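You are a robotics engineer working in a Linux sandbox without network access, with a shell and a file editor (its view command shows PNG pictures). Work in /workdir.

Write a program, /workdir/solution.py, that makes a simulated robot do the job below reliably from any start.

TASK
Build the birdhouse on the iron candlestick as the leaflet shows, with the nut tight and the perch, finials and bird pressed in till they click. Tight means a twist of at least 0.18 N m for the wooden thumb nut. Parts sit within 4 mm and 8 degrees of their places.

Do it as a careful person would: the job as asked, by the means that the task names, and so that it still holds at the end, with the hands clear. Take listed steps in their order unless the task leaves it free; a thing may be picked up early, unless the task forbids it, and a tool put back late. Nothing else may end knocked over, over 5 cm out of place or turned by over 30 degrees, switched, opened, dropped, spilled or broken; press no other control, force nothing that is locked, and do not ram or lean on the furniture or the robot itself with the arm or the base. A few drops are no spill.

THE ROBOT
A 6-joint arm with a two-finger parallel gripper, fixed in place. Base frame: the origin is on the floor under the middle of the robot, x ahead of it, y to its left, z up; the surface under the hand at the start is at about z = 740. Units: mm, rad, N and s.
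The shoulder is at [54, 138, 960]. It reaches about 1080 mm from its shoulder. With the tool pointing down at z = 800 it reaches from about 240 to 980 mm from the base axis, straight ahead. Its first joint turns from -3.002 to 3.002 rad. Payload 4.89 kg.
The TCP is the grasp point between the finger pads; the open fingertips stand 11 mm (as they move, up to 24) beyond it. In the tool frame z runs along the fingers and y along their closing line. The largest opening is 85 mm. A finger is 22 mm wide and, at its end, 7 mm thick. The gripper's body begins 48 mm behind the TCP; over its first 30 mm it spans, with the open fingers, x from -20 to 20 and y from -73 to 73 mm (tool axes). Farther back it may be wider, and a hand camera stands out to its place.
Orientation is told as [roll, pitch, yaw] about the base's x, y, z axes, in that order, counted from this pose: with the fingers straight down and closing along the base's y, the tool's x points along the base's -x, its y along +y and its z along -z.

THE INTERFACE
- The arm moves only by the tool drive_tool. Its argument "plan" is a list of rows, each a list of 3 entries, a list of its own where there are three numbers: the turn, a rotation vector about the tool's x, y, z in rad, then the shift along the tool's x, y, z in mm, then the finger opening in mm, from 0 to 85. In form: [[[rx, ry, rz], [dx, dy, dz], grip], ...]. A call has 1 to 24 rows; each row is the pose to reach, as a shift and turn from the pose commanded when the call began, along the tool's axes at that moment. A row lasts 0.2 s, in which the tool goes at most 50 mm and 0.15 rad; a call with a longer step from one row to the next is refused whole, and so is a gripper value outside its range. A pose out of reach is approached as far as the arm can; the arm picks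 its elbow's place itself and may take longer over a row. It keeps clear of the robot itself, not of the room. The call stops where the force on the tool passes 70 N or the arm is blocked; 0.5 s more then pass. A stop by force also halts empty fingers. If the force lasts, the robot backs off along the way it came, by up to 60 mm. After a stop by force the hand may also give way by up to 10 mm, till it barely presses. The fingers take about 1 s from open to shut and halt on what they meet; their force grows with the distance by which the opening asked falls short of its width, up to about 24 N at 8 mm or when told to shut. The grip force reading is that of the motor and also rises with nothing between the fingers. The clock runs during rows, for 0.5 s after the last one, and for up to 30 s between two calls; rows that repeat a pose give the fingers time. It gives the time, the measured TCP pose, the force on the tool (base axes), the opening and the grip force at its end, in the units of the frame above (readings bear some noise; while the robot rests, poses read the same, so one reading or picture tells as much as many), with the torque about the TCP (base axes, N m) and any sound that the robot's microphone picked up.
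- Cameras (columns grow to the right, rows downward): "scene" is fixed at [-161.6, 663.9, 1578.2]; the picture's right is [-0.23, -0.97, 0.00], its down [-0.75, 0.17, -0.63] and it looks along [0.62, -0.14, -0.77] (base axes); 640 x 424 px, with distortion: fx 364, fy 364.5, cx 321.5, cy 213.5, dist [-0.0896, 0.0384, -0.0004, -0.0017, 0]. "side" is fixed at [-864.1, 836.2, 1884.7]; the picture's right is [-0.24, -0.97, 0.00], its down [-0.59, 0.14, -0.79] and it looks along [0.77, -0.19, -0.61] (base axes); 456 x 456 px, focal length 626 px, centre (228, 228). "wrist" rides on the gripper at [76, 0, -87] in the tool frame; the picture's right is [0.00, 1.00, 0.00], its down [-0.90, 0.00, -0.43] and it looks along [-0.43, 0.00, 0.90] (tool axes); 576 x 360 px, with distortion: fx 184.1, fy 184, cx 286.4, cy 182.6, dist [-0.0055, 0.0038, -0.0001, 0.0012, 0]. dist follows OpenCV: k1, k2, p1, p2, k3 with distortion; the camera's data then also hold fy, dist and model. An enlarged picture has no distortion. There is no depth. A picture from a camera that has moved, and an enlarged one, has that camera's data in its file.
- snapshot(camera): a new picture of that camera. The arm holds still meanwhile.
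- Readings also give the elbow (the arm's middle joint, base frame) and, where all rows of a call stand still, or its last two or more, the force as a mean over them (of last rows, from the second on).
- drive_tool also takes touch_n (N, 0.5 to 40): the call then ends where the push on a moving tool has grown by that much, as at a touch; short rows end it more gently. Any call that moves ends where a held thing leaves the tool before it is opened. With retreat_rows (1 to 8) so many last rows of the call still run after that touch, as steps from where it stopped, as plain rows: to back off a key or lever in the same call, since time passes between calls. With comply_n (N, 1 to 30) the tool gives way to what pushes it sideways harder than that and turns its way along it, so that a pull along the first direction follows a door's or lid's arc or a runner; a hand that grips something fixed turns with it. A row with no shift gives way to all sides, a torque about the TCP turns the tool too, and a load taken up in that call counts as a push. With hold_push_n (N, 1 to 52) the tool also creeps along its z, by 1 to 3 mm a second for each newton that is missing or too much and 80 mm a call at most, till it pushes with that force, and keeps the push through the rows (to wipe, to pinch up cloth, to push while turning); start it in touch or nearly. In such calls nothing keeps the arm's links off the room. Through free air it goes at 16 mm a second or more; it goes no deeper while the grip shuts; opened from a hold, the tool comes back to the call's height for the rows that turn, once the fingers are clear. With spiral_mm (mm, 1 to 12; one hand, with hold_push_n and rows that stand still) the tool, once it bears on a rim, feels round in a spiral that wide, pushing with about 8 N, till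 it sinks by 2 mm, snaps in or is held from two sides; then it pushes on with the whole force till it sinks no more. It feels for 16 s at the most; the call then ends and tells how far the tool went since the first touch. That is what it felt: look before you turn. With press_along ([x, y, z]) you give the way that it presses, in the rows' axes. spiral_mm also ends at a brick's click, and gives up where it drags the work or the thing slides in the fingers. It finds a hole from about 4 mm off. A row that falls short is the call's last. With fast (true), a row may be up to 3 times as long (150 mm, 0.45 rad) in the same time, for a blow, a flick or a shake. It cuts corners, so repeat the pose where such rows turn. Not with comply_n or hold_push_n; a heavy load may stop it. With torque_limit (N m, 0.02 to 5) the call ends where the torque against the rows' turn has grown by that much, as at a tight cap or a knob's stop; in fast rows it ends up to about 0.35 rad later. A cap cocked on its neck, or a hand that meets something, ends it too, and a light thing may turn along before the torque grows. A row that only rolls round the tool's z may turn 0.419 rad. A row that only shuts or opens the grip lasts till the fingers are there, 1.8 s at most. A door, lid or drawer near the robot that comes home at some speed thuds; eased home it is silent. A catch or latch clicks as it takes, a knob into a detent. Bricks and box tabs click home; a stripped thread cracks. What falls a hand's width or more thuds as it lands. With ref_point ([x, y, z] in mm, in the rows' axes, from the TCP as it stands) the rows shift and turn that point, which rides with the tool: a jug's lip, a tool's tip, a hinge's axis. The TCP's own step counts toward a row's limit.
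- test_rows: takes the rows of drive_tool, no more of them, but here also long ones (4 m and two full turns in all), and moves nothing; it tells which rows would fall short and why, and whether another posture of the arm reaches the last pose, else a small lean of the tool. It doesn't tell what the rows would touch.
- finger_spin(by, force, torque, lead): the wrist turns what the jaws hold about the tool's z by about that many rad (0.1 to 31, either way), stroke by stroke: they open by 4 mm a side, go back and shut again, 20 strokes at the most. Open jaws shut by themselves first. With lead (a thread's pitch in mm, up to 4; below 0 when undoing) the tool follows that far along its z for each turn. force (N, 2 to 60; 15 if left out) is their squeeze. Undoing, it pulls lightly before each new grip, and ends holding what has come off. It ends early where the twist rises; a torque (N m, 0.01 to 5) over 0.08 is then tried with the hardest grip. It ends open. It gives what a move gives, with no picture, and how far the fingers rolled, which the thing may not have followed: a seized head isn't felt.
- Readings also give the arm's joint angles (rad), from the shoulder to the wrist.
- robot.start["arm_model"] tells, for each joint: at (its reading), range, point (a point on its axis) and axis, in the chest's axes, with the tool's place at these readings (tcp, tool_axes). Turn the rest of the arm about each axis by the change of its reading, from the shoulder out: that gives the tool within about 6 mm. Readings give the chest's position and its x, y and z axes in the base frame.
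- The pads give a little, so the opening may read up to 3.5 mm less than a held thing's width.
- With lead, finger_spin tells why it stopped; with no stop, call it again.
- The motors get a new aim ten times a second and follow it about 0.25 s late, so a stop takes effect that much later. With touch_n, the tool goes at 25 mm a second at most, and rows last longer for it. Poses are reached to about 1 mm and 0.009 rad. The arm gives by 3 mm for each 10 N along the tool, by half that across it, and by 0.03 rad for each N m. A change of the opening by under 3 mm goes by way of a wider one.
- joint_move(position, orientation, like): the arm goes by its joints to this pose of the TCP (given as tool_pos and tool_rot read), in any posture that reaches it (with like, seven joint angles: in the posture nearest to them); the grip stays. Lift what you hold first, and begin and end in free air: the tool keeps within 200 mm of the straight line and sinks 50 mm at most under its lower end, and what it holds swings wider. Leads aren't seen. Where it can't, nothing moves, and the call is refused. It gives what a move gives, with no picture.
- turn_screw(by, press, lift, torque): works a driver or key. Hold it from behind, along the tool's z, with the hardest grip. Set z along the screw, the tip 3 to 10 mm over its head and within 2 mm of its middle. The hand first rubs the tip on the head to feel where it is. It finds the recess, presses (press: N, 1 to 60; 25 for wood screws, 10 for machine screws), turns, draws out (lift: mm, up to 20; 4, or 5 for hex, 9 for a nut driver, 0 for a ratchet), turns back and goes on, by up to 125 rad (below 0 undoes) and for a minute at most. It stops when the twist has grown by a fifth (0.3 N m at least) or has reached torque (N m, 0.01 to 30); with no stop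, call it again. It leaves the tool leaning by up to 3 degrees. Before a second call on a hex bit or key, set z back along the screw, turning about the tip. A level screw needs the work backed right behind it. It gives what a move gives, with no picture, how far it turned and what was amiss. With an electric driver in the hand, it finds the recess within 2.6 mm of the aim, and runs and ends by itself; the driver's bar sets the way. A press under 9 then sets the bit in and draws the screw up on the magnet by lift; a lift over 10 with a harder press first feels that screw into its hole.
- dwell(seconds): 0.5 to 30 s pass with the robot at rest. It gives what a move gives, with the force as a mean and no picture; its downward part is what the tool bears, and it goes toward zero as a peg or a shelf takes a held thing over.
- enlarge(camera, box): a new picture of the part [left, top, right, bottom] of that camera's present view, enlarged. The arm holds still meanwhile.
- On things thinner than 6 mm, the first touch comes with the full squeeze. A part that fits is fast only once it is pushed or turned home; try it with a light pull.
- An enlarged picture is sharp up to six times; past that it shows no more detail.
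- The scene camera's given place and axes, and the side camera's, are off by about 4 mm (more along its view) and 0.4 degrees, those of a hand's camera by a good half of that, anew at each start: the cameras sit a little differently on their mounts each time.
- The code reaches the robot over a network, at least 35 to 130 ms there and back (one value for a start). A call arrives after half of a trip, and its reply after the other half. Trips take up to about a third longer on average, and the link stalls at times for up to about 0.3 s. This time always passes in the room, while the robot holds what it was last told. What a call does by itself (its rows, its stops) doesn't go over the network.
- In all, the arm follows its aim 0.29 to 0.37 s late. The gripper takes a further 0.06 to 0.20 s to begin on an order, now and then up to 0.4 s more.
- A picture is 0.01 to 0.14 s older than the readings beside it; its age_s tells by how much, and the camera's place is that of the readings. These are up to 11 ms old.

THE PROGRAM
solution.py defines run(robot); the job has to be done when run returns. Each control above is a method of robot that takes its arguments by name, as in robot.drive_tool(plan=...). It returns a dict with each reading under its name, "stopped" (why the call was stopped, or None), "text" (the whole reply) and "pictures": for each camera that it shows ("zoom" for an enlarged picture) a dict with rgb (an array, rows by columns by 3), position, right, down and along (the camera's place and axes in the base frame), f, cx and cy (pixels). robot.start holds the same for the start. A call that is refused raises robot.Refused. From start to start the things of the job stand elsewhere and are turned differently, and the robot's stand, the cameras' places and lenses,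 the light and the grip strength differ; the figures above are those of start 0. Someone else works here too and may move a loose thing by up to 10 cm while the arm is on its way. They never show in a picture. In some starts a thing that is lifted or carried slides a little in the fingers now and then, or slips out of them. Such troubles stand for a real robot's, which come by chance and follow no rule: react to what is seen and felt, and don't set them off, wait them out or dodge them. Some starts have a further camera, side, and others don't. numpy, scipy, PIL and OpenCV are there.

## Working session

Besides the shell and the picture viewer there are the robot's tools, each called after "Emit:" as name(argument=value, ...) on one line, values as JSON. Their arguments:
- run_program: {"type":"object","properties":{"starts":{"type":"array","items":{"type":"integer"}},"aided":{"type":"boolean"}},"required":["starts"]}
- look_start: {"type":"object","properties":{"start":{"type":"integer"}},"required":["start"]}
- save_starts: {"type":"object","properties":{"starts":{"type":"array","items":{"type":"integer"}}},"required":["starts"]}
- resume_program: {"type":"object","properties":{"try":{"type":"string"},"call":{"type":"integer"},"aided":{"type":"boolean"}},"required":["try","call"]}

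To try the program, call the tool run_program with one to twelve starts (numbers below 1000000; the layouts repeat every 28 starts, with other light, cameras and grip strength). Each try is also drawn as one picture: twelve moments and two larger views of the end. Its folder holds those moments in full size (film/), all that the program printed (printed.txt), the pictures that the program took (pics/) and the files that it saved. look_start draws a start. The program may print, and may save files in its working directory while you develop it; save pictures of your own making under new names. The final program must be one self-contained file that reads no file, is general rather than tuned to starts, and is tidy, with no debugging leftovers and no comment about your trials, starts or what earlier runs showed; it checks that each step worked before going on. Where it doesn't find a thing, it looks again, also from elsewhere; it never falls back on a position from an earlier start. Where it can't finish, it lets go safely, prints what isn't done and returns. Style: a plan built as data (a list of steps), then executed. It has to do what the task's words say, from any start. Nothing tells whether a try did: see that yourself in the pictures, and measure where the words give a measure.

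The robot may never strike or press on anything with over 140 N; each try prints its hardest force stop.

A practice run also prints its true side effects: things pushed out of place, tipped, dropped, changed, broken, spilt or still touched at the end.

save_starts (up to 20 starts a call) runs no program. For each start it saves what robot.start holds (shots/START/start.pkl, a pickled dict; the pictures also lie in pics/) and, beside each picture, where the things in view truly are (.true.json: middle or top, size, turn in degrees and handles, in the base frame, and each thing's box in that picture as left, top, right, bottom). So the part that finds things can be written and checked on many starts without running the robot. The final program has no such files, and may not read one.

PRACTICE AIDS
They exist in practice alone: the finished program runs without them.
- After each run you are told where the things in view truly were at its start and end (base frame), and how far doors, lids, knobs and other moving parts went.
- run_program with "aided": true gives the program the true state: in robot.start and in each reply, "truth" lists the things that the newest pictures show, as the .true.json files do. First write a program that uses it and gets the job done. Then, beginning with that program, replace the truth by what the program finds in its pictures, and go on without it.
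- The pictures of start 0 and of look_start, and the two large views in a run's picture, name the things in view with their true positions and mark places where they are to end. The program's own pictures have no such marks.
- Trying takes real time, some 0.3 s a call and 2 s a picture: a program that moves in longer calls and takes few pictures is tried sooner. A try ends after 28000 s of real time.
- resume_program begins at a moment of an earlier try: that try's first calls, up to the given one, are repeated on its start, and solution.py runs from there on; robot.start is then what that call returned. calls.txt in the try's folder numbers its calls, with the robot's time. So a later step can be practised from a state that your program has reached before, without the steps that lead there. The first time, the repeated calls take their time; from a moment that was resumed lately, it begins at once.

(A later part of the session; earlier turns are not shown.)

Emit:
run_program(starts=[1,2,4,5,10,11,12,13], aided=true)

```text
start 1: the program ran to its end; ended at 2850 s after 1431 calls; force stops 0; side effects: none; picture: runs/025_start1/film.png
truly, at the start (base frame, mm): iron candlestick middle [611.0, 650.0, 787.0], turned -165.0 degrees; birdhouse floor middle [347.0, 629.0, 753.0], turned 142.0 degrees; plain back gable middle [429.0, 924.0, 815.0], turned -29.0 degrees; front gable middle [555.0, 853.0, 816.0], turned -29.0 degrees; side wall middle [792.0, 530.0, 784.0], turned -32.0 degrees; side wall middle [884.0, 473.0, 784.0], turned -32.0 degrees; birdhouse roof middle [667.0, 387.0, 786.0], turned 34.0 degrees; fence picket middle [685.0, 239.0, 773.0], turned -53.0 degrees; fence picket middle [725.0, 269.0, 773.0], turned -53.0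 degrees; fence picket middle [765.0, 299.0, 773.0], turned -53.0 degrees; fence picket middle [714.0, 201.0, 773.0], turned -53.0 degrees; fence picket middle [754.0, 231.0, 773.0], turned -53.0 degrees; fence picket middle [794.0, 261.0, 773.0], turned -53.0 degrees; wooden thumb nut middle [469.0, 463.0, 749.0], turned -168.0 degrees; pine perch middle [227.0, 820.0, 777.0], turned -54.0 degrees; ridge finial middle [292.0, 867.0, 774.0], turned -54.0 degrees
truly, at the end (base frame, mm): iron candlestick middle [611.0, 650.0, 787.0], turned -165.0 degrees; birdhouse floor middle [590.0, 644.0, 828.0], turned -75.0 degrees; plain back gable middle [650.0, 659.0, 882.0], turned 105.0 degrees; front gable middle [574.0, 639.0, 882.0], turned -75.0 degrees; side wall middle [623.0, 610.0, 865.0], turned 15.0 degrees; side wall middle [884.0, 473.0, 784.0], turned -32.0 degrees; birdhouse roof middle [611.0, 649.0, 929.0], turned 105.0 degrees; fence picket middle [525.0, 607.0, 844.0], turned -75.0 degrees; fence picket middle [725.0, 269.0, 773.0], turned -53.0 degrees; fence picket middle [765.0, 299.0, 773.0], turned -53.0 degrees; fence picket middle [714.0, 201.0, 773.0], turned -53.0 degrees; fence picket middle [754.0, 231.0, 773.0], turned -53.0 degrees; fence picket middle [794.0, 261.0, 773.0], turned -53.0 degrees; wooden thumb nut middle [611.0, 650.0, 836.0], turned -175.0 degrees; pine perch middle [552.0, 633.0, 867.0], turned -75.0 degrees; ridge finial middle [292.0, 867.0, 774.0], turned -54.0 degrees
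al 861
#423 LET GO front gable at [509. 758. 284.]
#423 travel Trouble the front gable slipped out
#450 found front gable at [426. 751. 749.] up [0. 1. 0.] in None
#538 DONE 3 real 263
#557 LET GO wall 1 at [657. 555. 312.]
#557 travel Trouble the wall 1 slipped out
#584 found wall 1 at [577. 516. 743.] up [0. 1. 0.] in None
#655 DONE 4 real 237
#712 LET GO picket 1 at [656. 325. 123.]
#712 travel Trouble the picket 1 slipped out
#738 found picket 1 at [599. 261. 743.] up [0. 1. 0.] in None
#799 DONE 7 real 185
#850 LET GO finial 1 at [378. 689. 337.]
#850 travel Trouble the finial 1 slipped out
#878 found finial 1 at [380. 670. 748.] up [ 1.   -0.    0.03] in None
#917 DONE 14 real 159
#937 LET GO bird at [420. 682. 245.]
#937 travel Trouble the bird slipped out
#964 found bird at [326. 739. 751.] up [ 0.15 -0.97  0.21] in None
#975 pick Trouble the bird could not be grasped
#1003 found bird at [326. 737. 750.] up [ 0.14 -0.97  0.22] in None
#1014 pick Trouble the bird could not be grasped
#1041 found bird at [326. 734. 749.] up [ 0.14 -0.96  0.23] in None
#1053 pick Trouble the bird could not be grasped
#1081 found bird at [327. 731. 751.] up [-0.13 -0.98  0.15] in None
#1092 pick Trouble the bird could not be grasped
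#1119 found bird at [328. 727. 751.] up [-0.17 -0.97  0.15] in None
#1131 pick Trouble the bird could not be grasped
#1157 found bird at [324. 724. 752.] up [ 0.15 -0.98 -0.1 ] in None
#1182 set Trouble the bird does not go in
#1208 pick Trouble the bird could not be grasped
#1235 found bird at [627. 430. 751.] up [ 0.21 -0.97 -0.08] in None
#1272 pick Trouble the bird could not be grasped
#1298 found bird at [639. 423. 752.] up [ 0.2  -0.98 -0.08] in None
#1329 pick Trouble the bird has been moved
#1341 pick Trouble the bird could not be grasped
#1368 found bird at [630. 430. 751.] up [ 0.21 -0.97 -0.08] in None
#1405 pick Trouble the bird could not be grasped
#1431 found bird at [622. 407. 753.] up [-0.06 -0.98 -0.18] in None
llow(poses, stride, **options)
  File "solution.py", line 2136, in _chaos
    return _follow(self, waypoints, stride, **options)
  File "solution.py", line 839, in follow
    self.read(self.robot.drive_tool(plan=plan, **options))
              ~~~~~~~~~~~~~~~~~~~~~^^^^^^^^^^^^^^^^^^^^^^
  File "solution.py", line 2049, in call
    if _time.time() - _T0 > _CAP[0]: raise SystemError('real time cap')
                                     ^^^^^^^^^^^^^^^^^^^^^^^^^^^^^^^^^^
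SystemError: real time cap

calls 1431 real 3307

start 2: the program ran to its end; ended at 758 s after 411 calls; force stops 0; side effects: none; picture: runs/025_start2/film.png
truly, at the start (base frame, mm): iron candlestick middle [633.0, 570.0, 787.0], turned -56.0 degrees; birdhouse floor middle [389.0, 611.0, 753.0], turned 31.0 degrees; plain back gable middle [420.0, 837.0, 815.0], turned -42.0 degrees; front gable middle [527.0, 741.0, 816.0], turned -42.0 degrees; side wall middle [770.0, 459.0, 784.0], turned -44.0 degrees; side wall middle [847.0, 383.0, 784.0], turned -44.0 degrees; birdhouse roof middle [610.0, 321.0, 786.0], turned 144.0 degrees; fence picket middle [686.0, 163.0, 773.0], turned -23.0 degrees; fence picket middle [706.0, 209.0, 773.0], turned -23.0 degrees; fence picket middle [726.0, 255.0, 773.0], turned -23.0 degrees; fence picket middle [730.0, 144.0, 773.0], turned -23.0 degrees; fence picket middle [750.0, 190.0, 773.0], turned -23.0 degrees; fence picket middle [770.0, 236.0, 773.0], turned -23.0 degrees; wooden thumb nut middle [481.0, 486.0, 749.0], turned -117.0 degrees; pine perch middle [237.0, 738.0, 777.0], turned -31.0 degrees; ridge finial middle [278.0, 807.0, 774.0], turned -31.0 degrees
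truly, at the end (base frame, mm): iron candlestick middle [633.0, 570.0, 787.0], turned -56.0 degrees; birdhouse floor middle [615.0, 557.0, 828.0], turned -56.0 degrees; plain back gable middle [666.0, 592.0, 882.0], turned 125.0 degrees; front gable middle [601.0, 547.0, 883.0], turned -56.0 degrees; side wall middle [657.0, 537.0, 865.0], turned 34.0 degrees; side wall middle [847.0, 383.0, 784.0], turned -44.0 degrees; birdhouse roof middle [633.0, 569.0, 929.0], turned 124.0 degrees; fence picket middle [567.0, 501.0, 844.0], turned 124.0 degrees; fence picket middle [706.0, 209.0, 773.0], turned -23.0 degrees; fence picket middle [726.0, 255.0, 773.0], turned -23.0 degrees; fence picket middle [730.0, 144.0, 773.0], turned -23.0 degrees; fence picket middle [750.0, 190.0, 773.0], turned -23.0 degrees; fence picket middle [770.0, 236.0, 773.0], turned -23.0 degrees; wooden thumb nut middle [633.0, 570.0, 836.0], turned -93.0 degrees; pine perch middle [582.0, 534.0, 867.0], turned -56.0 degrees; ridge finial middle [278.0, 807.0, 774.0], turned -31.0 degrees
calls 411 real 1006

start 4: the program ran to its end; ended at 2849 s after 1423 calls; force stops 0; side effects: house roof is still touched; picture: runs/025_start4/film.png
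truly, at the start (base frame, mm): iron candlestick middle [543.0, 617.0, 787.0], turned -58.0 degrees; birdhouse floor middle [281.0, 634.0, 753.0], turned 135.0 degrees; plain back gable middle [279.0, 884.0, 815.0], turned -41.0 degrees; front gable middle [388.0, 791.0, 816.0], turned -41.0 degrees; side wall middle [685.0, 521.0, 784.0], turned -36.0 degrees; side wall middle [772.0, 457.0, 784.0], turned -36.0 degrees; birdhouse roof middle [594.0, 391.0, 786.0], turned -9.0 degrees; fence picket middle [670.0, 281.0, 773.0], turned -47.0 degrees; fence picket middle [707.0, 315.0, 773.0], turned -47.0 degrees; fence picket middle [743.0, 349.0, 773.0], turned -47.0 degrees; fence picket middle [702.0, 246.0, 773.0], turned -47.0 degrees; fence picket middle [739.0, 280.0, 773.0], turned -47.0 degrees; fence picket middle [776.0, 314.0, 773.0], turned -47.0 degrees; wooden thumb nut middle [462.0, 308.0, 749.0], turned 6.0 degrees; pine perch middle [95.0, 768.0, 777.0], turned -65.0 degrees; ridge finial middle [168.0, 803.0, 774.0], turned -65.0 degrees
truly, at the end (base frame, mm): iron candlestick middle [543.0, 617.0, 787.0], turned -58.0 degrees; birdhouse floor middle [524.0, 605.0, 828.0], turned -58.0 degrees; plain back gable middle [577.0, 638.0, 882.0], turned 122.0 degrees; front gable middle [509.0, 597.0, 882.0], turned -58.0 degrees; side wall middle [565.0, 583.0, 865.0], turned 32.0 degrees; side wall middle [772.0, 457.0, 784.0], turned -36.0 degrees; birdhouse roof middle [574.0, 543.0, 1040.0], turned -62.0 degrees; fence picket middle [680.0, 342.0, 747.0], turned -88.0 degrees; fence picket middle [702.0, 310.0, 773.0], turned -46.0 degrees; fence picket middle [738.0, 344.0, 773.0], turned -46.0 degrees; fence picket middle [473.0,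 552.0, 844.0], turned -58.0 degrees; fence picket middle [735.0, 275.0, 773.0], turned -46.0 degrees; fence picket middle [771.0, 310.0, 773.0], turned -46.0 degrees; wooden thumb nut middle [543.0, 617.0, 836.0], turned 37.0 degrees; pine perch middle [490.0, 585.0, 867.0], turned -58.0 degrees; ridge finial middle [168.0, 803.0, 774.0], turned -65.0 degrees
0 found picket 6 at [680. 342. 747.] up [-1. -0. -0.] in None
#809 pick Trouble the picket 6 could not be grasped
#836 found picket 6 at [680. 341. 747.] up [-1. -0. -0.] in None
#845 pick Trouble the picket 6 could not be grasped
#872 found picket 6 at [680. 342. 747.] up [-1. -0.  0.] in None
#881 pick Trouble the picket 6 could not be grasped
#907 found picket 6 at [680. 342. 747.] up [-1.  0.  0.] in None
#916 pick Trouble the picket 6 could not be grasped
#942 found picket 6 at [680. 342. 747.] up [-1.  0.  0.] in None
#951 pick Trouble the picket 6 could not be grasped
#977 found picket 6 at [680. 342. 747.] up [ 1. -0. -0.] in None
#986 pick Trouble the picket 6 could not be grasped
#1014 found picket 6 at [680. 342. 747.] up [-1.  0. -0.] in None
#1023 pick Trouble the picket 6 could not be grasped
#1050 found picket 6 at [680. 341. 747.] up [ 1. -0. -0.] in None
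#1059 pick Trouble the picket 6 could not be grasped
#1086 found picket 6 at [680. 342. 747.] up [-1.  0.  0.] in None
#1095 pick Trouble the picket 6 could not be grasped
#1122 found picket 6 at [680. 342. 747.] up [-1.  0. -0.] in None
#1131 pick Trouble the picket 6 could not be grasped
#1158 found picket 6 at [680. 342. 747.] up [-1. -0.  0.] in None
#1167 pick Trouble the picket 6 could not be grasped
#1194 found picket 6 at [680. 341. 747.] up [-1. -0.  0.] in None
#1203 pick Trouble the picket 6 could not be grasped
#1229 found picket 6 at [680. 342. 747.] up [ 1. -0. -0.] in None
#1238 pick Trouble the picket 6 could not be grasped
#1265 found picket 6 at [680. 341. 747.] up [ 1.  0. -0.] in None
#1274 pick Trouble the picket 6 could not be grasped
#1301 found picket 6 at [680. 342. 747.] up [-1.  0.  0.] in None
#1310 pick Trouble the picket 6 could not be grasped
#1336 found picket 6 at [680. 342. 747.] up [ 1. -0.  0.] in None
#1345 pick Trouble the picket 6 could not be grasped
#1371 found picket 6 at [680. 342. 747.] up [-1.  0. -0.] in None
#1404 DONE 7 real 1468
in(k + 2, len(poses) - 1)]] * 2, stride)
    ~~~~~~~^^^^^^^^^^^^^^^^^^^^^^^^^^^^^^^^^^^^^^^^^^^^^^^^^^^^^^^^^^^^^^^^^^^^^^^^^^^^
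  File "solution.py", line 839, in follow
    self.read(self.robot.drive_tool(plan=plan, **options))
              ~~~~~~~~~~~~~~~~~~~~~^^^^^^^^^^^^^^^^^^^^^^
  File "solution.py", line 2049, in call
    if _time.time() - _T0 > _CAP[0]: raise SystemError('real time cap')
                                     ^^^^^^^^^^^^^^^^^^^^^^^^^^^^^^^^^^
SystemError: real time cap

calls 1423 real 3301

start 5: the program ran to its end; ended at 948 s after 434 calls; force stops 0; side effects: house wall is still touched; picture: runs/025_start5/film.png
truly, at the start (base frame, mm): iron candlestick middle [475.0, 669.0, 787.0], turned -45.0 degrees; birdhouse floor middle [321.0, 766.0, 753.0], turned -140.0 degrees; plain back gable middle [368.0, 934.0, 815.0], turned -44.0 degrees; front gable middle [471.0, 833.0, 816.0], turned -44.0 degrees; side wall middle [648.0, 687.0, 784.0], turned -39.0 degrees; side wall middle [733.0, 620.0, 784.0], turned -39.0 degrees; birdhouse roof middle [582.0, 520.0, 786.0], turned 133.0 degrees; fence picket middle [602.0, 354.0, 773.0], turned -54.0 degrees; fence picket middle [643.0, 384.0, 773.0], turned -54.0 degrees; fence picket middle [683.0, 413.0, 773.0], turned -54.0 degrees; fence picket middle [631.0, 315.0, 773.0], turned -54.0 degrees; fence picket middle [671.0, 345.0, 773.0], turned -54.0 degrees; fence picket middle [711.0, 375.0, 773.0], turned -54.0 degrees; wooden thumb nut middle [184.0, 709.0, 749.0], turned 51.0 degrees; pine perch middle [108.0, 875.0, 777.0], turned -76.0 degrees; ridge finial middle [185.0, 895.0, 774.0], turned -76.0 degrees
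truly, at the end (base frame, mm): iron candlestick middle [475.0, 669.0, 787.0], turned -45.0 degrees; birdhouse floor middle [459.0, 654.0, 828.0], turned -45.0 degrees; plain back gable middle [503.0, 697.0, 882.0], turned 135.0 degrees; front gable middle [447.0, 642.0, 882.0], turned -45.0 degrees; side wall middle [548.0, 631.0, 767.0], turned 61.0 degrees; side wall middle [733.0, 620.0, 784.0], turned -39.0 degrees; birdhouse roof middle [582.0, 520.0, 786.0], turned 133.0 degrees; fence picket middle [602.0, 354.0, 773.0], turned -54.0 degrees; fence picket middle [643.0, 384.0, 773.0], turned -54.0 degrees; fence picket middle [683.0, 413.0, 773.0], turned -54.0 degrees; fence picket middle [631.0, 315.0, 773.0], turned -54.0 degrees; fence picket middle [671.0, 345.0, 773.0], turned -54.0 degrees; fence picket middle [711.0, 375.0, 773.0], turned -54.0 degrees; wooden thumb nut middle [475.0, 669.0, 836.0], turned -22.0 degrees; carved bird middle [191.0, 847.0, 778.0], turned 14.0 degrees; wall holder middle [691.0, 653.0, 750.0], turned -39.0 degrees
 slipped out
#119 found nut at [183. 707. 748.] up [-0. -0.  1.] in None
#154 DONE 1 real 269
#171 LET GO back gable at [330. 712. 230.]
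#171 travel Trouble the back gable slipped out
#199 found back gable at [246. 616. 749.] up [-0. -1.  0.] in None
#293 DONE 2 real 309
#308 LET GO front gable at [464. 816. 238.]
#308 travel Trouble the front gable slipped out
#335 found front gable at [470. 833. 815.] up [-0.  0.  1.] in gable rack
#376 DONE 3 real 167
#394 LET GO wall 2 at [555. 576. 202.]
#394 travel Trouble the wall 2 slipped out
#422 found wall 2 at [547. 630. 755.] up [-0.09 -0.99  0.04] in None
#434 travel Trouble there is no clear way for the hand
#434 travel Trouble there is no clear way for the hand
#434 travel Trouble there is no clear way for the hand
#434 travel Trouble there is no clear way for the hand
#434 travel Trouble there is no clear way for the hand
#434 travel Trouble there is no clear way for the hand
#434 travel Trouble there is no clear way for the hand
#434 travel Trouble there is no clear way for the hand
#434 travel Trouble there is no clear way for the hand
#434 travel Trouble there is no clear way for the hand
#434 travel Trouble there is no clear way for the hand
#434 travel Trouble there is no clear way for the hand
#434 travel Trouble there is no clear way for the hand
#434 travel Trouble there is no clear way for the hand
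#434 travel Trouble there is no clear way for the hand
#434 travel Trouble there is no clear way for the hand
#434 travel Trouble there is no clear way for the hand
#434 travel Trouble there is no clear way for the hand
#434 travel Trouble there is no clear way for the hand
#434 travel Trouble there is no clear way for the hand
#434 travel Trouble there is no clear way for the hand
#434 travel Trouble there is no clear way for the hand
#434 travel Trouble there is no clear way for the hand
#434 FAILED 4 there is no clear way for the hand
#434 travel Trouble there is no clear way for the hand
 ~~~~~~~~~~~^^^^^^^
  File "solution.py", line 2061, in g
    try: r = f(self, *a, **k)
             ~^^^^^^^^^^^^^^^
  File "solution.py", line 1419, in travel
    for leg in (low, *self.scene.route(start, goal, opening, self.obstacles(), self.load())):
                      ~~~~~~~~~~~~~~~~^^^^^^^^^^^^^^^^^^^^^^^^^^^^^^^^^^^^^^^^^^^^^^^^^^^^^
  File "solution.py", line 1364, in route
    raise Trouble("there is no clear way for the hand")
<run_path>.Trouble: there is no clear way for the hand

calls 434 real 1277

start 10: the program ran to its end; ended at 1905 s after 964 calls; force stops 0; side effects: none; picture: runs/025_start10/film.png
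truly, at the start (base frame, mm): iron candlestick middle [606.0, 618.0, 787.0], turned -76.0 degrees; birdhouse floor middle [344.0, 593.0, 753.0], turned -63.0 degrees; plain back gable middle [389.0, 893.0, 815.0], turned -26.0 degrees; front gable middle [518.0, 831.0, 816.0], turned -26.0 degrees; side wall middle [762.0, 556.0, 784.0], turned -46.0 degrees; side wall middle [836.0, 478.0, 784.0], turned -46.0 degrees; birdhouse roof middle [542.0, 334.0, 786.0], turned -45.0 degrees; fence picket middle [626.0, 208.0, 773.0], turned -42.0 degrees; fence picket middle [660.0, 245.0, 773.0], turned -42.0 degrees; fence picket middle [694.0, 282.0, 773.0], turned -42.0 degrees; fence picket middle [662.0, 175.0, 773.0], turned -42.0 degrees; fence picket middle [695.0, 212.0, 773.0], turned -42.0 degrees; fence picket middle [729.0, 249.0, 773.0], turned -42.0 degrees; wooden thumb nut middle [531.0, 482.0, 749.0], turned 120.0 degrees; pine perch middle [181.0, 709.0, 777.0], turned -40.0 degrees; ridge finial middle [232.0, 771.0, 774.0], turned -40.0 degrees
truly, at the end (base frame, mm): iron candlestick middle [606.0, 618.0, 787.0], turned -76.0 degrees; birdhouse floor middle [584.0, 613.0, 828.0], turned -76.0 degrees; plain back gable middle [645.0, 628.0, 882.0], turned 104.0 degrees; front gable middle [568.0, 609.0, 882.0], turned -76.0 degrees; side wall middle [617.0, 580.0, 865.0], turned 14.0 degrees; side wall middle [836.0, 478.0, 784.0], turned -46.0 degrees; birdhouse roof middle [606.0, 618.0, 929.0], turned -76.0 degrees; fence picket middle [520.0, 577.0, 844.0], turned -77.0 degrees; fence picket middle [660.0, 245.0, 773.0], turned -42.0 degrees; fence picket middle [694.0, 282.0, 773.0], turned -42.0 degrees; fence picket middle [662.0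, 175.0, 773.0], turned -42.0 degrees; fence picket middle [695.0, 212.0, 773.0], turned -42.0 degrees; fence picket middle [729.0, 249.0, 773.0], turned -42.0 degrees; wooden thumb nut middle [606.0, 618.0, 836.0], turned 97.0 degrees; pine perch middle [546.0, 603.0, 867.0], turned 104.0 degrees; ridge finial middle [232.0, 771.0, 774.0], turned -40.0 degrees
#46 LET GO floor at [575. 714. 178.]
#46 travel Trouble the floor slipped out
#73 found floor at [511. 697. 778.] up [-0.   -0.48 -0.88] in None
#81 pick Trouble the floor could not be grasped
#108 found floor at [518. 697. 778.] up [ 0.    0.48 -0.87] in None
#144 locate Trouble the floor is not to be found
#173 found floor at [388. 580. 816.] up [ 1.  0. -0.] in None
#207 DONE 0 real 354
#221 LET GO nut at [531. 481. 109.]
#221 travel Trouble the nut slipped out
#248 found nut at [528. 481. 748.] up [-0.  0.  1.] in None
#286 DONE 1 real 323
#286 drag gable rack [-18. -38.]
#343 LET GO front gable at [472. 724. 269.]
#343 travel Trouble the front gable slipped out
#371 found front gable at [434. 679. 749.] up [0. 1. 0.] in None
#457 DONE 3 real 221
#510 LET GO perch at [388. 685. 149.]
#510 travel Trouble the perch slipped out
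#537 found perch at [362. 671. 747.] up [ 1.   -0.    0.05] in None
#613 line_up Trouble the perch could not be lined up
#678 line_up Trouble the perch could not be lined up
#735 DONE 6 real 709
#820 LET GO finial 1 at [373. 647. 119.]
#820 travel Trouble the finial 1 slipped out
#847 found finial 1 at [363. 645. 763.] up [0. 0. 1.] in None
#885 DONE 14 real 136
#899 LET GO bird at [269. 740. 122.]
#899 travel Trouble the bird slipped out
#925 found bird at [267. 737. 778.] up [ 0. -0.  1.] in tray
#963 DONE 16 real 140
calls 964 real 2378

start 11: the program ran to its end; ended at 2375 s after 1242 calls; force stops 0; side effects: house finial on the floor; picture: runs/025_start11/film.png
truly, at the start (base frame, mm): iron candlestick middle [542.0, 590.0, 787.0], turned 125.0 degrees; birdhouse floor middle [296.0, 679.0, 753.0], turned -67.0 degrees; plain back gable middle [319.0, 926.0, 815.0], turned -52.0 degrees; front gable middle [407.0, 812.0, 816.0], turned -52.0 degrees; side wall middle [723.0, 518.0, 784.0], turned -52.0 degrees; side wall middle [790.0, 434.0, 784.0], turned -52.0 degrees; birdhouse roof middle [542.0, 347.0, 786.0], turned -127.0 degrees; fence picket middle [669.0, 171.0, 773.0], turned -8.0 degrees; fence picket middle [675.0, 221.0, 773.0], turned -8.0 degrees; fence picket middle [682.0, 270.0, 773.0], turned -8.0 degrees; fence picket middle [716.0, 165.0, 773.0], turned -8.0 degrees; fence picket middle [723.0, 214.0, 773.0], turned -8.0 degrees; fence picket middle [730.0, 264.0, 773.0], turned -8.0 degrees; wooden thumb nut middle [364.0, 529.0, 749.0], turned 29.0 degrees; pine perch middle [130.0, 800.0, 777.0], turned -47.0 degrees; ridge finial middle [189.0, 854.0, 774.0], turned -47.0 degrees
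truly, at the end (base frame, mm): iron candlestick middle [542.0, 589.0, 787.0], turned 125.0 degrees; birdhouse floor middle [523.0, 577.0, 828.0], turned -55.0 degrees; plain back gable middle [574.0, 613.0, 882.0], turned 126.0 degrees; front gable middle [510.0, 567.0, 882.0], turned -55.0 degrees; side wall middle [657.0, 421.0, 743.0], turned -89.0 degrees; side wall middle [565.0, 558.0, 865.0], turned 36.0 degrees; birdhouse roof middle [541.0, 589.0, 929.0], turned -54.0 degrees; fence picket middle [476.0, 519.0, 844.0], turned -55.0 degrees; fence picket middle [675.0, 221.0, 773.0], turned -8.0 degrees; fence picket middle [682.0, 270.0, 773.0], turned -8.0 degrees; fence picket middle [716.0, 165.0, 773.0], turned -8.0 degrees; fence picket middle [723.0, 214.0, 773.0], turned -8.0 degrees; fence picket middle [730.0, 264.0, 773.0], turned -8.0 degrees; wooden thumb nut middle [542.0, 589.0, 836.0], turned -143.0 degrees; pine perch middle [491.0, 553.0, 867.0], turned -55.0 degrees; ridge finial middle [311.0, 776.0, 8.0], turned -124.0 degrees
#71 LET GO nut at [365. 529.  78.]
#71 travel Trouble the nut slipped out
#99 found nut at [364. 535. 748.] up [-0. -0.  1.] in None
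#134 DONE 1 real 259
#220 LET GO wall 1 at [654. 472. 150.]
#220 travel Trouble the wall 1 slipped out
#249 found wall 1 at [617. 468. 741.] up [ 0.04 -1.    0.01] in None
#254 pick Trouble the wall 1 has been moved
#301 DONE 4 real 228
#463 LET GO bird at [220. 820. 121.]
#463 travel Trouble the bird slipped out
#491 found bird at [217. 832. 773.] up [-0.16 -0.98  0.13] in None
#503 pick Trouble the bird could not be grasped
#531 found bird at [214. 836. 772.] up [ 0.13 -0.97  0.18] in None
#544 pick Trouble the bird could not be grasped
#571 found bird at [200. 819. 775.] up [-0.07 -0.98 -0.19] in None
#597 set Trouble the bird does not go in
#640 found bird at [298. 652. 752.] up [ 0.18 -0.98 -0.09] in None
#668 set Trouble the bird does not go in
#694 pick Trouble the bird could not be grasped
#719 found bird at [310. 647. 751.] up [ 0.21 -0.97 -0.09] in None
#742 set Trouble the bird does not go in
#771 pick Trouble the bird could not be grasped
#799 found bird at [306. 662. 753.] up [-0.07 -0.98 -0.2 ] in None
#812 pick Trouble the bird could not be grasped
#840 found bird at [316. 663. 752.] up [ 0.21 -0.97 -0.07] in None
#865 set Trouble the bird does not go in
#878 set Trouble the bird does not go in
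#921 found bird at [295. 654. 750.] up [ 0.09 -0.97  0.21] in None
#934 pick Trouble the bird could not be grasped
#961 found bird at [297. 653. 750.] up [ 0.13 -0.97  0.19] in None
#975 pick Trouble the bird could not be grasped
#1003 found bird at [297. 652. 751.] up [ 0.12 -0.98  0.17] in None
#1014 pick Trouble the bird could not be grasped
#1041 found bird at [295. 636. 752.] up [-0.14 -0.98  0.11] in None
#1055 pick Trouble the bird could not be grasped
#1081 found bird at [297. 637. 752.] up [-0.15 -0.98  0.14] in None
#1093 pick Trouble the bird could not be grasped
#1120 found bird at [278. 546. 751.] up [ 0.14 -0.98  0.17] in None
#1132 pick Trouble the bird could not be grasped
#1161 found bird at [276. 548. 750.] up [ 0.15 -0.97  0.17] in None
#1173 pick Trouble the bird could not be grasped
#1200 found bird at [300. 537. 751.] up [ 0.21 -0.98 -0.04] in None
#1241 pick Trouble the bird could not be grasped
#1241 FAILED 16 the bird could not be grasped
calls 1242 real 2725

start 12: the program ran to its end; ended at 2879 s after 1361 calls; force stops 0; side effects: none; picture: runs/025_start12/film.png
truly, at the start (base frame, mm): iron candlestick middle [566.0, 632.0, 787.0], turned -145.0 degrees; birdhouse floor middle [291.0, 574.0, 753.0], turned 76.0 degrees; plain back gable middle [329.0, 863.0, 815.0], turned -33.0 degrees; front gable middle [450.0, 786.0, 816.0], turned -33.0 degrees; side wall middle [687.0, 508.0, 784.0], turned -40.0 degrees; side wall middle [769.0, 438.0, 784.0], turned -40.0 degrees; birdhouse roof middle [580.0, 363.0, 786.0], turned 167.0 degrees; fence picket middle [709.0, 207.0, 773.0], turned -16.0 degrees; fence picket middle [722.0, 255.0, 773.0], turned -16.0 degrees; fence picket middle [736.0, 303.0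, 773.0], turned -16.0 degrees; fence picket middle [755.0, 194.0, 773.0], turned -16.0 degrees; fence picket middle [769.0, 242.0, 773.0], turned -16.0 degrees; fence picket middle [782.0, 290.0, 773.0], turned -16.0 degrees; wooden thumb nut middle [478.0, 451.0, 749.0], turned -74.0 degrees; pine perch middle [139.0, 761.0, 777.0], turned -55.0 degrees; ridge finial middle [205.0, 806.0, 774.0], turned -55.0 degrees
truly, at the end (base frame, mm): iron candlestick middle [566.0, 632.0, 787.0], turned -145.0 degrees; birdhouse floor middle [547.0, 619.0, 828.0], turned -55.0 degrees; plain back gable middle [598.0, 655.0, 882.0], turned 125.0 degrees; front gable middle [533.0, 609.0, 882.0], turned -55.0 degrees; side wall middle [589.0, 600.0, 865.0], turned -145.0 degrees; side wall middle [769.0, 438.0, 784.0], turned -40.0 degrees; birdhouse roof middle [566.0, 632.0, 929.0], turned 125.0 degrees; fence picket middle [500.0, 562.0, 844.0], turned -55.0 degrees; fence picket middle [722.0, 255.0, 773.0], turned -16.0 degrees; fence picket middle [736.0, 303.0, 773.0], turned -16.0 degrees; fence picket middle [755.0, 194.0, 773.0], turned -16.0 degrees; fence picket middle [769.0, 242.0, 773.0], turned -16.0 degrees; fence picket middle [782.0, 290.0, 773.0], turned -16.0 degrees; wooden thumb nut middle [566.0, 632.0, 836.0], turned -52.0 degrees; pine perch middle [514.0, 596.0, 867.0], turned 125.0 degrees; ridge finial middle [205.0, 806.0, 774.0], turned -55.0 degrees
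 wall 1 at [650. 479. 152.]
#174 travel Trouble the wall 1 slipped out
#202 found wall 1 at [692. 357. 743.] up [0. 1. 0.] in None
#287 DONE 4 real 333
#299 LET GO perch at [147. 755. 141.]
#299 travel Trouble the perch slipped out
#345 found perch at [149. 781. 769.] up [ 1.   -0.    0.05] in None
#390 DONE 6 real 220
#447 LET GO roof at [599. 527. 360.]
#447 travel Trouble the roof slipped out
#720 found roof at [722. 564. 837.] up [-0.62 -0.76 -0.22] in None
#796 DONE 13 real 953
#814 LET GO finial 1 at [338. 648. 338.]
#814 travel Trouble the finial 1 slipped out
#841 found finial 1 at [236. 633. 748.] up [ 1.   -0.    0.03] in None
#918 DONE 14 real 216
#938 LET GO bird at [373. 676. 246.]
#938 travel Trouble the bird slipped out
#965 found bird at [337. 652. 750.] up [ 0.13 -0.97  0.2 ] in None
#977 pick Trouble the bird could not be grasped
#1005 found bird at [339. 651. 751.] up [-0.01 -0.98  0.22] in None
#1017 pick Trouble the bird could not be grasped
#1044 found bird at [336. 652. 751.] up [ 0.1  -0.97  0.21] in None
#1055 pick Trouble the bird could not be grasped
#1082 found bird at [343. 651. 752.] up [-0.15 -0.98  0.12] in None
#1093 pick Trouble the bird could not be grasped
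#1119 found bird at [341. 643. 751.] up [ 0.11 -0.98  0.18] in None
#1130 pick Trouble the bird could not be grasped
#1157 found bird at [344. 645. 752.] up [-0.14 -0.98  0.13] in None
#1170 pick Trouble the bird could not be grasped
#1197 found bird at [231. 766. 778.] up [0.04 0.03 1.  ] in tray
#1208 pick Trouble the bird could not be grasped
#1236 found bird at [346. 645. 752.] up [-0.14 -0.98  0.12] in None
#1247 pick Trouble the bird could not be grasped
#1274 found bird at [347. 628. 750.] up [ 0.13 -0.97  0.2 ] in None
#1285 pick Trouble the bird could not be grasped
#1313 found bird at [349. 631. 752.] up [-0.13 -0.98  0.13] in None
#1326 pick Trouble the bird could not be grasped
#1352 found bird at [356. 628. 750.] up [ 0.13 -0.97  0.21] in None
llow(poses, stride, **options)
  File "solution.py", line 2136, in _chaos
    return _follow(self, waypoints, stride, **options)
  File "solution.py", line 839, in follow
    self.read(self.robot.drive_tool(plan=plan, **options))
              ~~~~~~~~~~~~~~~~~~~~~^^^^^^^^^^^^^^^^^^^^^^
  File "solution.py", line 2049, in call
    if _time.time() - _T0 > _CAP[0]: raise SystemError('real time cap')
                                     ^^^^^^^^^^^^^^^^^^^^^^^^^^^^^^^^^^
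SystemError: real time cap

calls 1361 real 3300

start 13: the program ran to its end; ended at 2959 s after 1498 calls; force stops 0; side effects: none; picture: runs/025_start13/film.png
truly, at the start (base frame, mm): iron candlestick middle [588.0, 651.0, 787.0], turned -174.0 degrees; birdhouse floor middle [340.0, 670.0, 753.0], turned -136.0 degrees; plain back gable middle [411.0, 922.0, 815.0], turned -55.0 degrees; front gable middle [494.0, 804.0, 816.0], turned -55.0 degrees; side wall middle [760.0, 556.0, 784.0], turned -51.0 degrees; side wall middle [828.0, 472.0, 784.0], turned -51.0 degrees; birdhouse roof middle [571.0, 340.0, 786.0], turned 121.0 degrees; fence picket middle [712.0, 270.0, 773.0], turned -47.0 degrees; fence picket middle [748.0, 304.0, 773.0], turned -47.0 degrees; fence picket middle [785.0, 339.0, 773.0], turned -47.0 degrees; fence picket middle [744.0, 235.0, 773.0], turned -47.0 degrees; fence picket middle [781.0, 269.0, 773.0], turned -47.0 degrees; fence picket middle [818.0, 303.0, 773.0], turned -47.0 degrees; wooden thumb nut middle [188.0, 646.0, 749.0], turned -73.0 degrees; pine perch middle [203.0, 839.0, 777.0], turned -70.0 degrees; ridge finial middle [278.0, 866.0, 774.0], turned -70.0 degrees
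truly, at the end (base frame, mm): iron candlestick middle [588.0, 651.0, 787.0], turned -174.0 degrees; birdhouse floor middle [565.0, 649.0, 828.0], turned -84.0 degrees; plain back gable middle [627.0, 655.0, 882.0], turned 96.0 degrees; front gable middle [548.0, 647.0, 882.0], turned -84.0 degrees; side wall middle [593.0, 612.0, 865.0], turned -174.0 degrees; side wall middle [832.0, 475.0, 784.0], turned -51.0 degrees; birdhouse roof middle [588.0, 651.0, 929.0], turned 96.0 degrees; fence picket middle [496.0, 622.0, 844.0], turned -84.0 degrees; fence picket middle [748.0, 304.0, 773.0], turned -47.0 degrees; fence picket middle [785.0, 338.0, 773.0], turned -47.0 degrees; fence picket middle [744.0, 235.0, 773.0], turned -47.0 degrees; fence picket middle [781.0, 269.0, 773.0], turned -47.0 degrees; fence picket middle [817.0, 303.0, 773.0], turned -47.0 degrees; wooden thumb nut middle [588.0, 651.0, 836.0], turned -92.0 degrees; pine perch middle [525.0, 644.0, 867.0], turned -84.0 degrees; ridge finial middle [276.0, 870.0, 775.0], turned -69.0 degrees
122.]
#727 travel Trouble the bird slipped out
#754 found bird at [373. 840. 753.] up [ 0.19  0.89 -0.41] in None
#799 found bird at [560. 395. 754.] up [ 0.16  0.89 -0.42] in None
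#837 pick Trouble the bird could not be grasped
#864 found bird at [544. 408. 751.] up [ 0.19  0.98 -0.05] in None
#901 pick Trouble the bird could not be grasped
#927 found bird at [560. 404. 752.] up [-0.05  0.99 -0.13] in None
#938 pick Trouble the bird could not be grasped
#966 found bird at [563. 402. 752.] up [-0.05  0.99 -0.13] in None
#978 pick Trouble the bird could not be grasped
#1007 found bird at [565. 401. 752.] up [-0.06  0.99 -0.12] in None
#1019 pick Trouble the bird could not be grasped
#1046 found bird at [568. 399. 752.] up [-0.06  0.99 -0.12] in None
#1057 pick Trouble the bird could not be grasped
#1085 found bird at [571. 398. 752.] up [-0.05  0.99 -0.14] in None
#1097 pick Trouble the bird could not be grasped
#1125 found bird at [574. 396. 752.] up [-0.07  0.99 -0.1 ] in None
#1137 pick Trouble the bird could not be grasped
#1163 found bird at [579. 415. 751.] up [ 0.22  0.97 -0.08] in None
#1203 pick Trouble the bird could not be grasped
#1231 found bird at [556. 403. 753.] up [-0.04  0.99 -0.16] in None
#1245 pick Trouble the bird could not be grasped
#1274 found bird at [559. 405. 753.] up [-0.04  0.98 -0.18] in None
#1286 pick Trouble the bird could not be grasped
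#1312 found bird at [562. 406. 752.] up [ 0.05  0.98 -0.19] in None
#1324 pick Trouble the bird could not be grasped
#1353 found bird at [564. 406. 753.] up [-0.05  0.98 -0.17] in None
#1365 pick Trouble the bird could not be grasped
#1393 found bird at [567. 406. 752.] up [-0.05  0.98 -0.17] in None
#1404 pick Trouble the bird could not be grasped
#1431 found bird at [569. 407. 753.] up [-0.04  0.98 -0.17] in None
#1443 pick Trouble the bird could not be grasped
#1471 found bird at [572. 409. 753.] up [-0.05  0.99 -0.16] in None
#1485 pick Trouble the bird could not be grasped
llow(poses, stride, **options)
  File "solution.py", line 2136, in _chaos
    return _follow(self, waypoints, stride, **options)
  File "solution.py", line 839, in follow
    self.read(self.robot.drive_tool(plan=plan, **options))
              ~~~~~~~~~~~~~~~~~~~~~^^^^^^^^^^^^^^^^^^^^^^
  File "solution.py", line 2049, in call
    if _time.time() - _T0 > _CAP[0]: raise SystemError('real time cap')
                                     ^^^^^^^^^^^^^^^^^^^^^^^^^^^^^^^^^^
SystemError: real time cap

calls 1498 real 3304
```

```bash
cd /workdir; ls; wc -l src/*.py; cat mk.sh; ls runs 2>/dev/null | tail -20
```

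```text
__pycache__
dev
mk.sh
mont.py
pics
runs
shots
solution.py
src
start0
   207 src/a_geometry.py
   193 src/b_kit.py
   405 src/c_vision.py
   127 src/d_arm.py
   435 src/e_plan.py
   620 src/f_build.py
  1987 total
#!/bin/sh
cd /workdir; cat src/*.py dev/harness.py dev/log.py "$@" > solution.py && python3 -m py_compile solution.py
023_start5
023_start6
023_start7
023_start8
024_start0
024_start10
024_start2
024_start3
024_start4
024_start7
024_start8
024_start9
025_start1
025_start10
025_start11
025_start12
025_start13
025_start2
025_start4
025_start5
```

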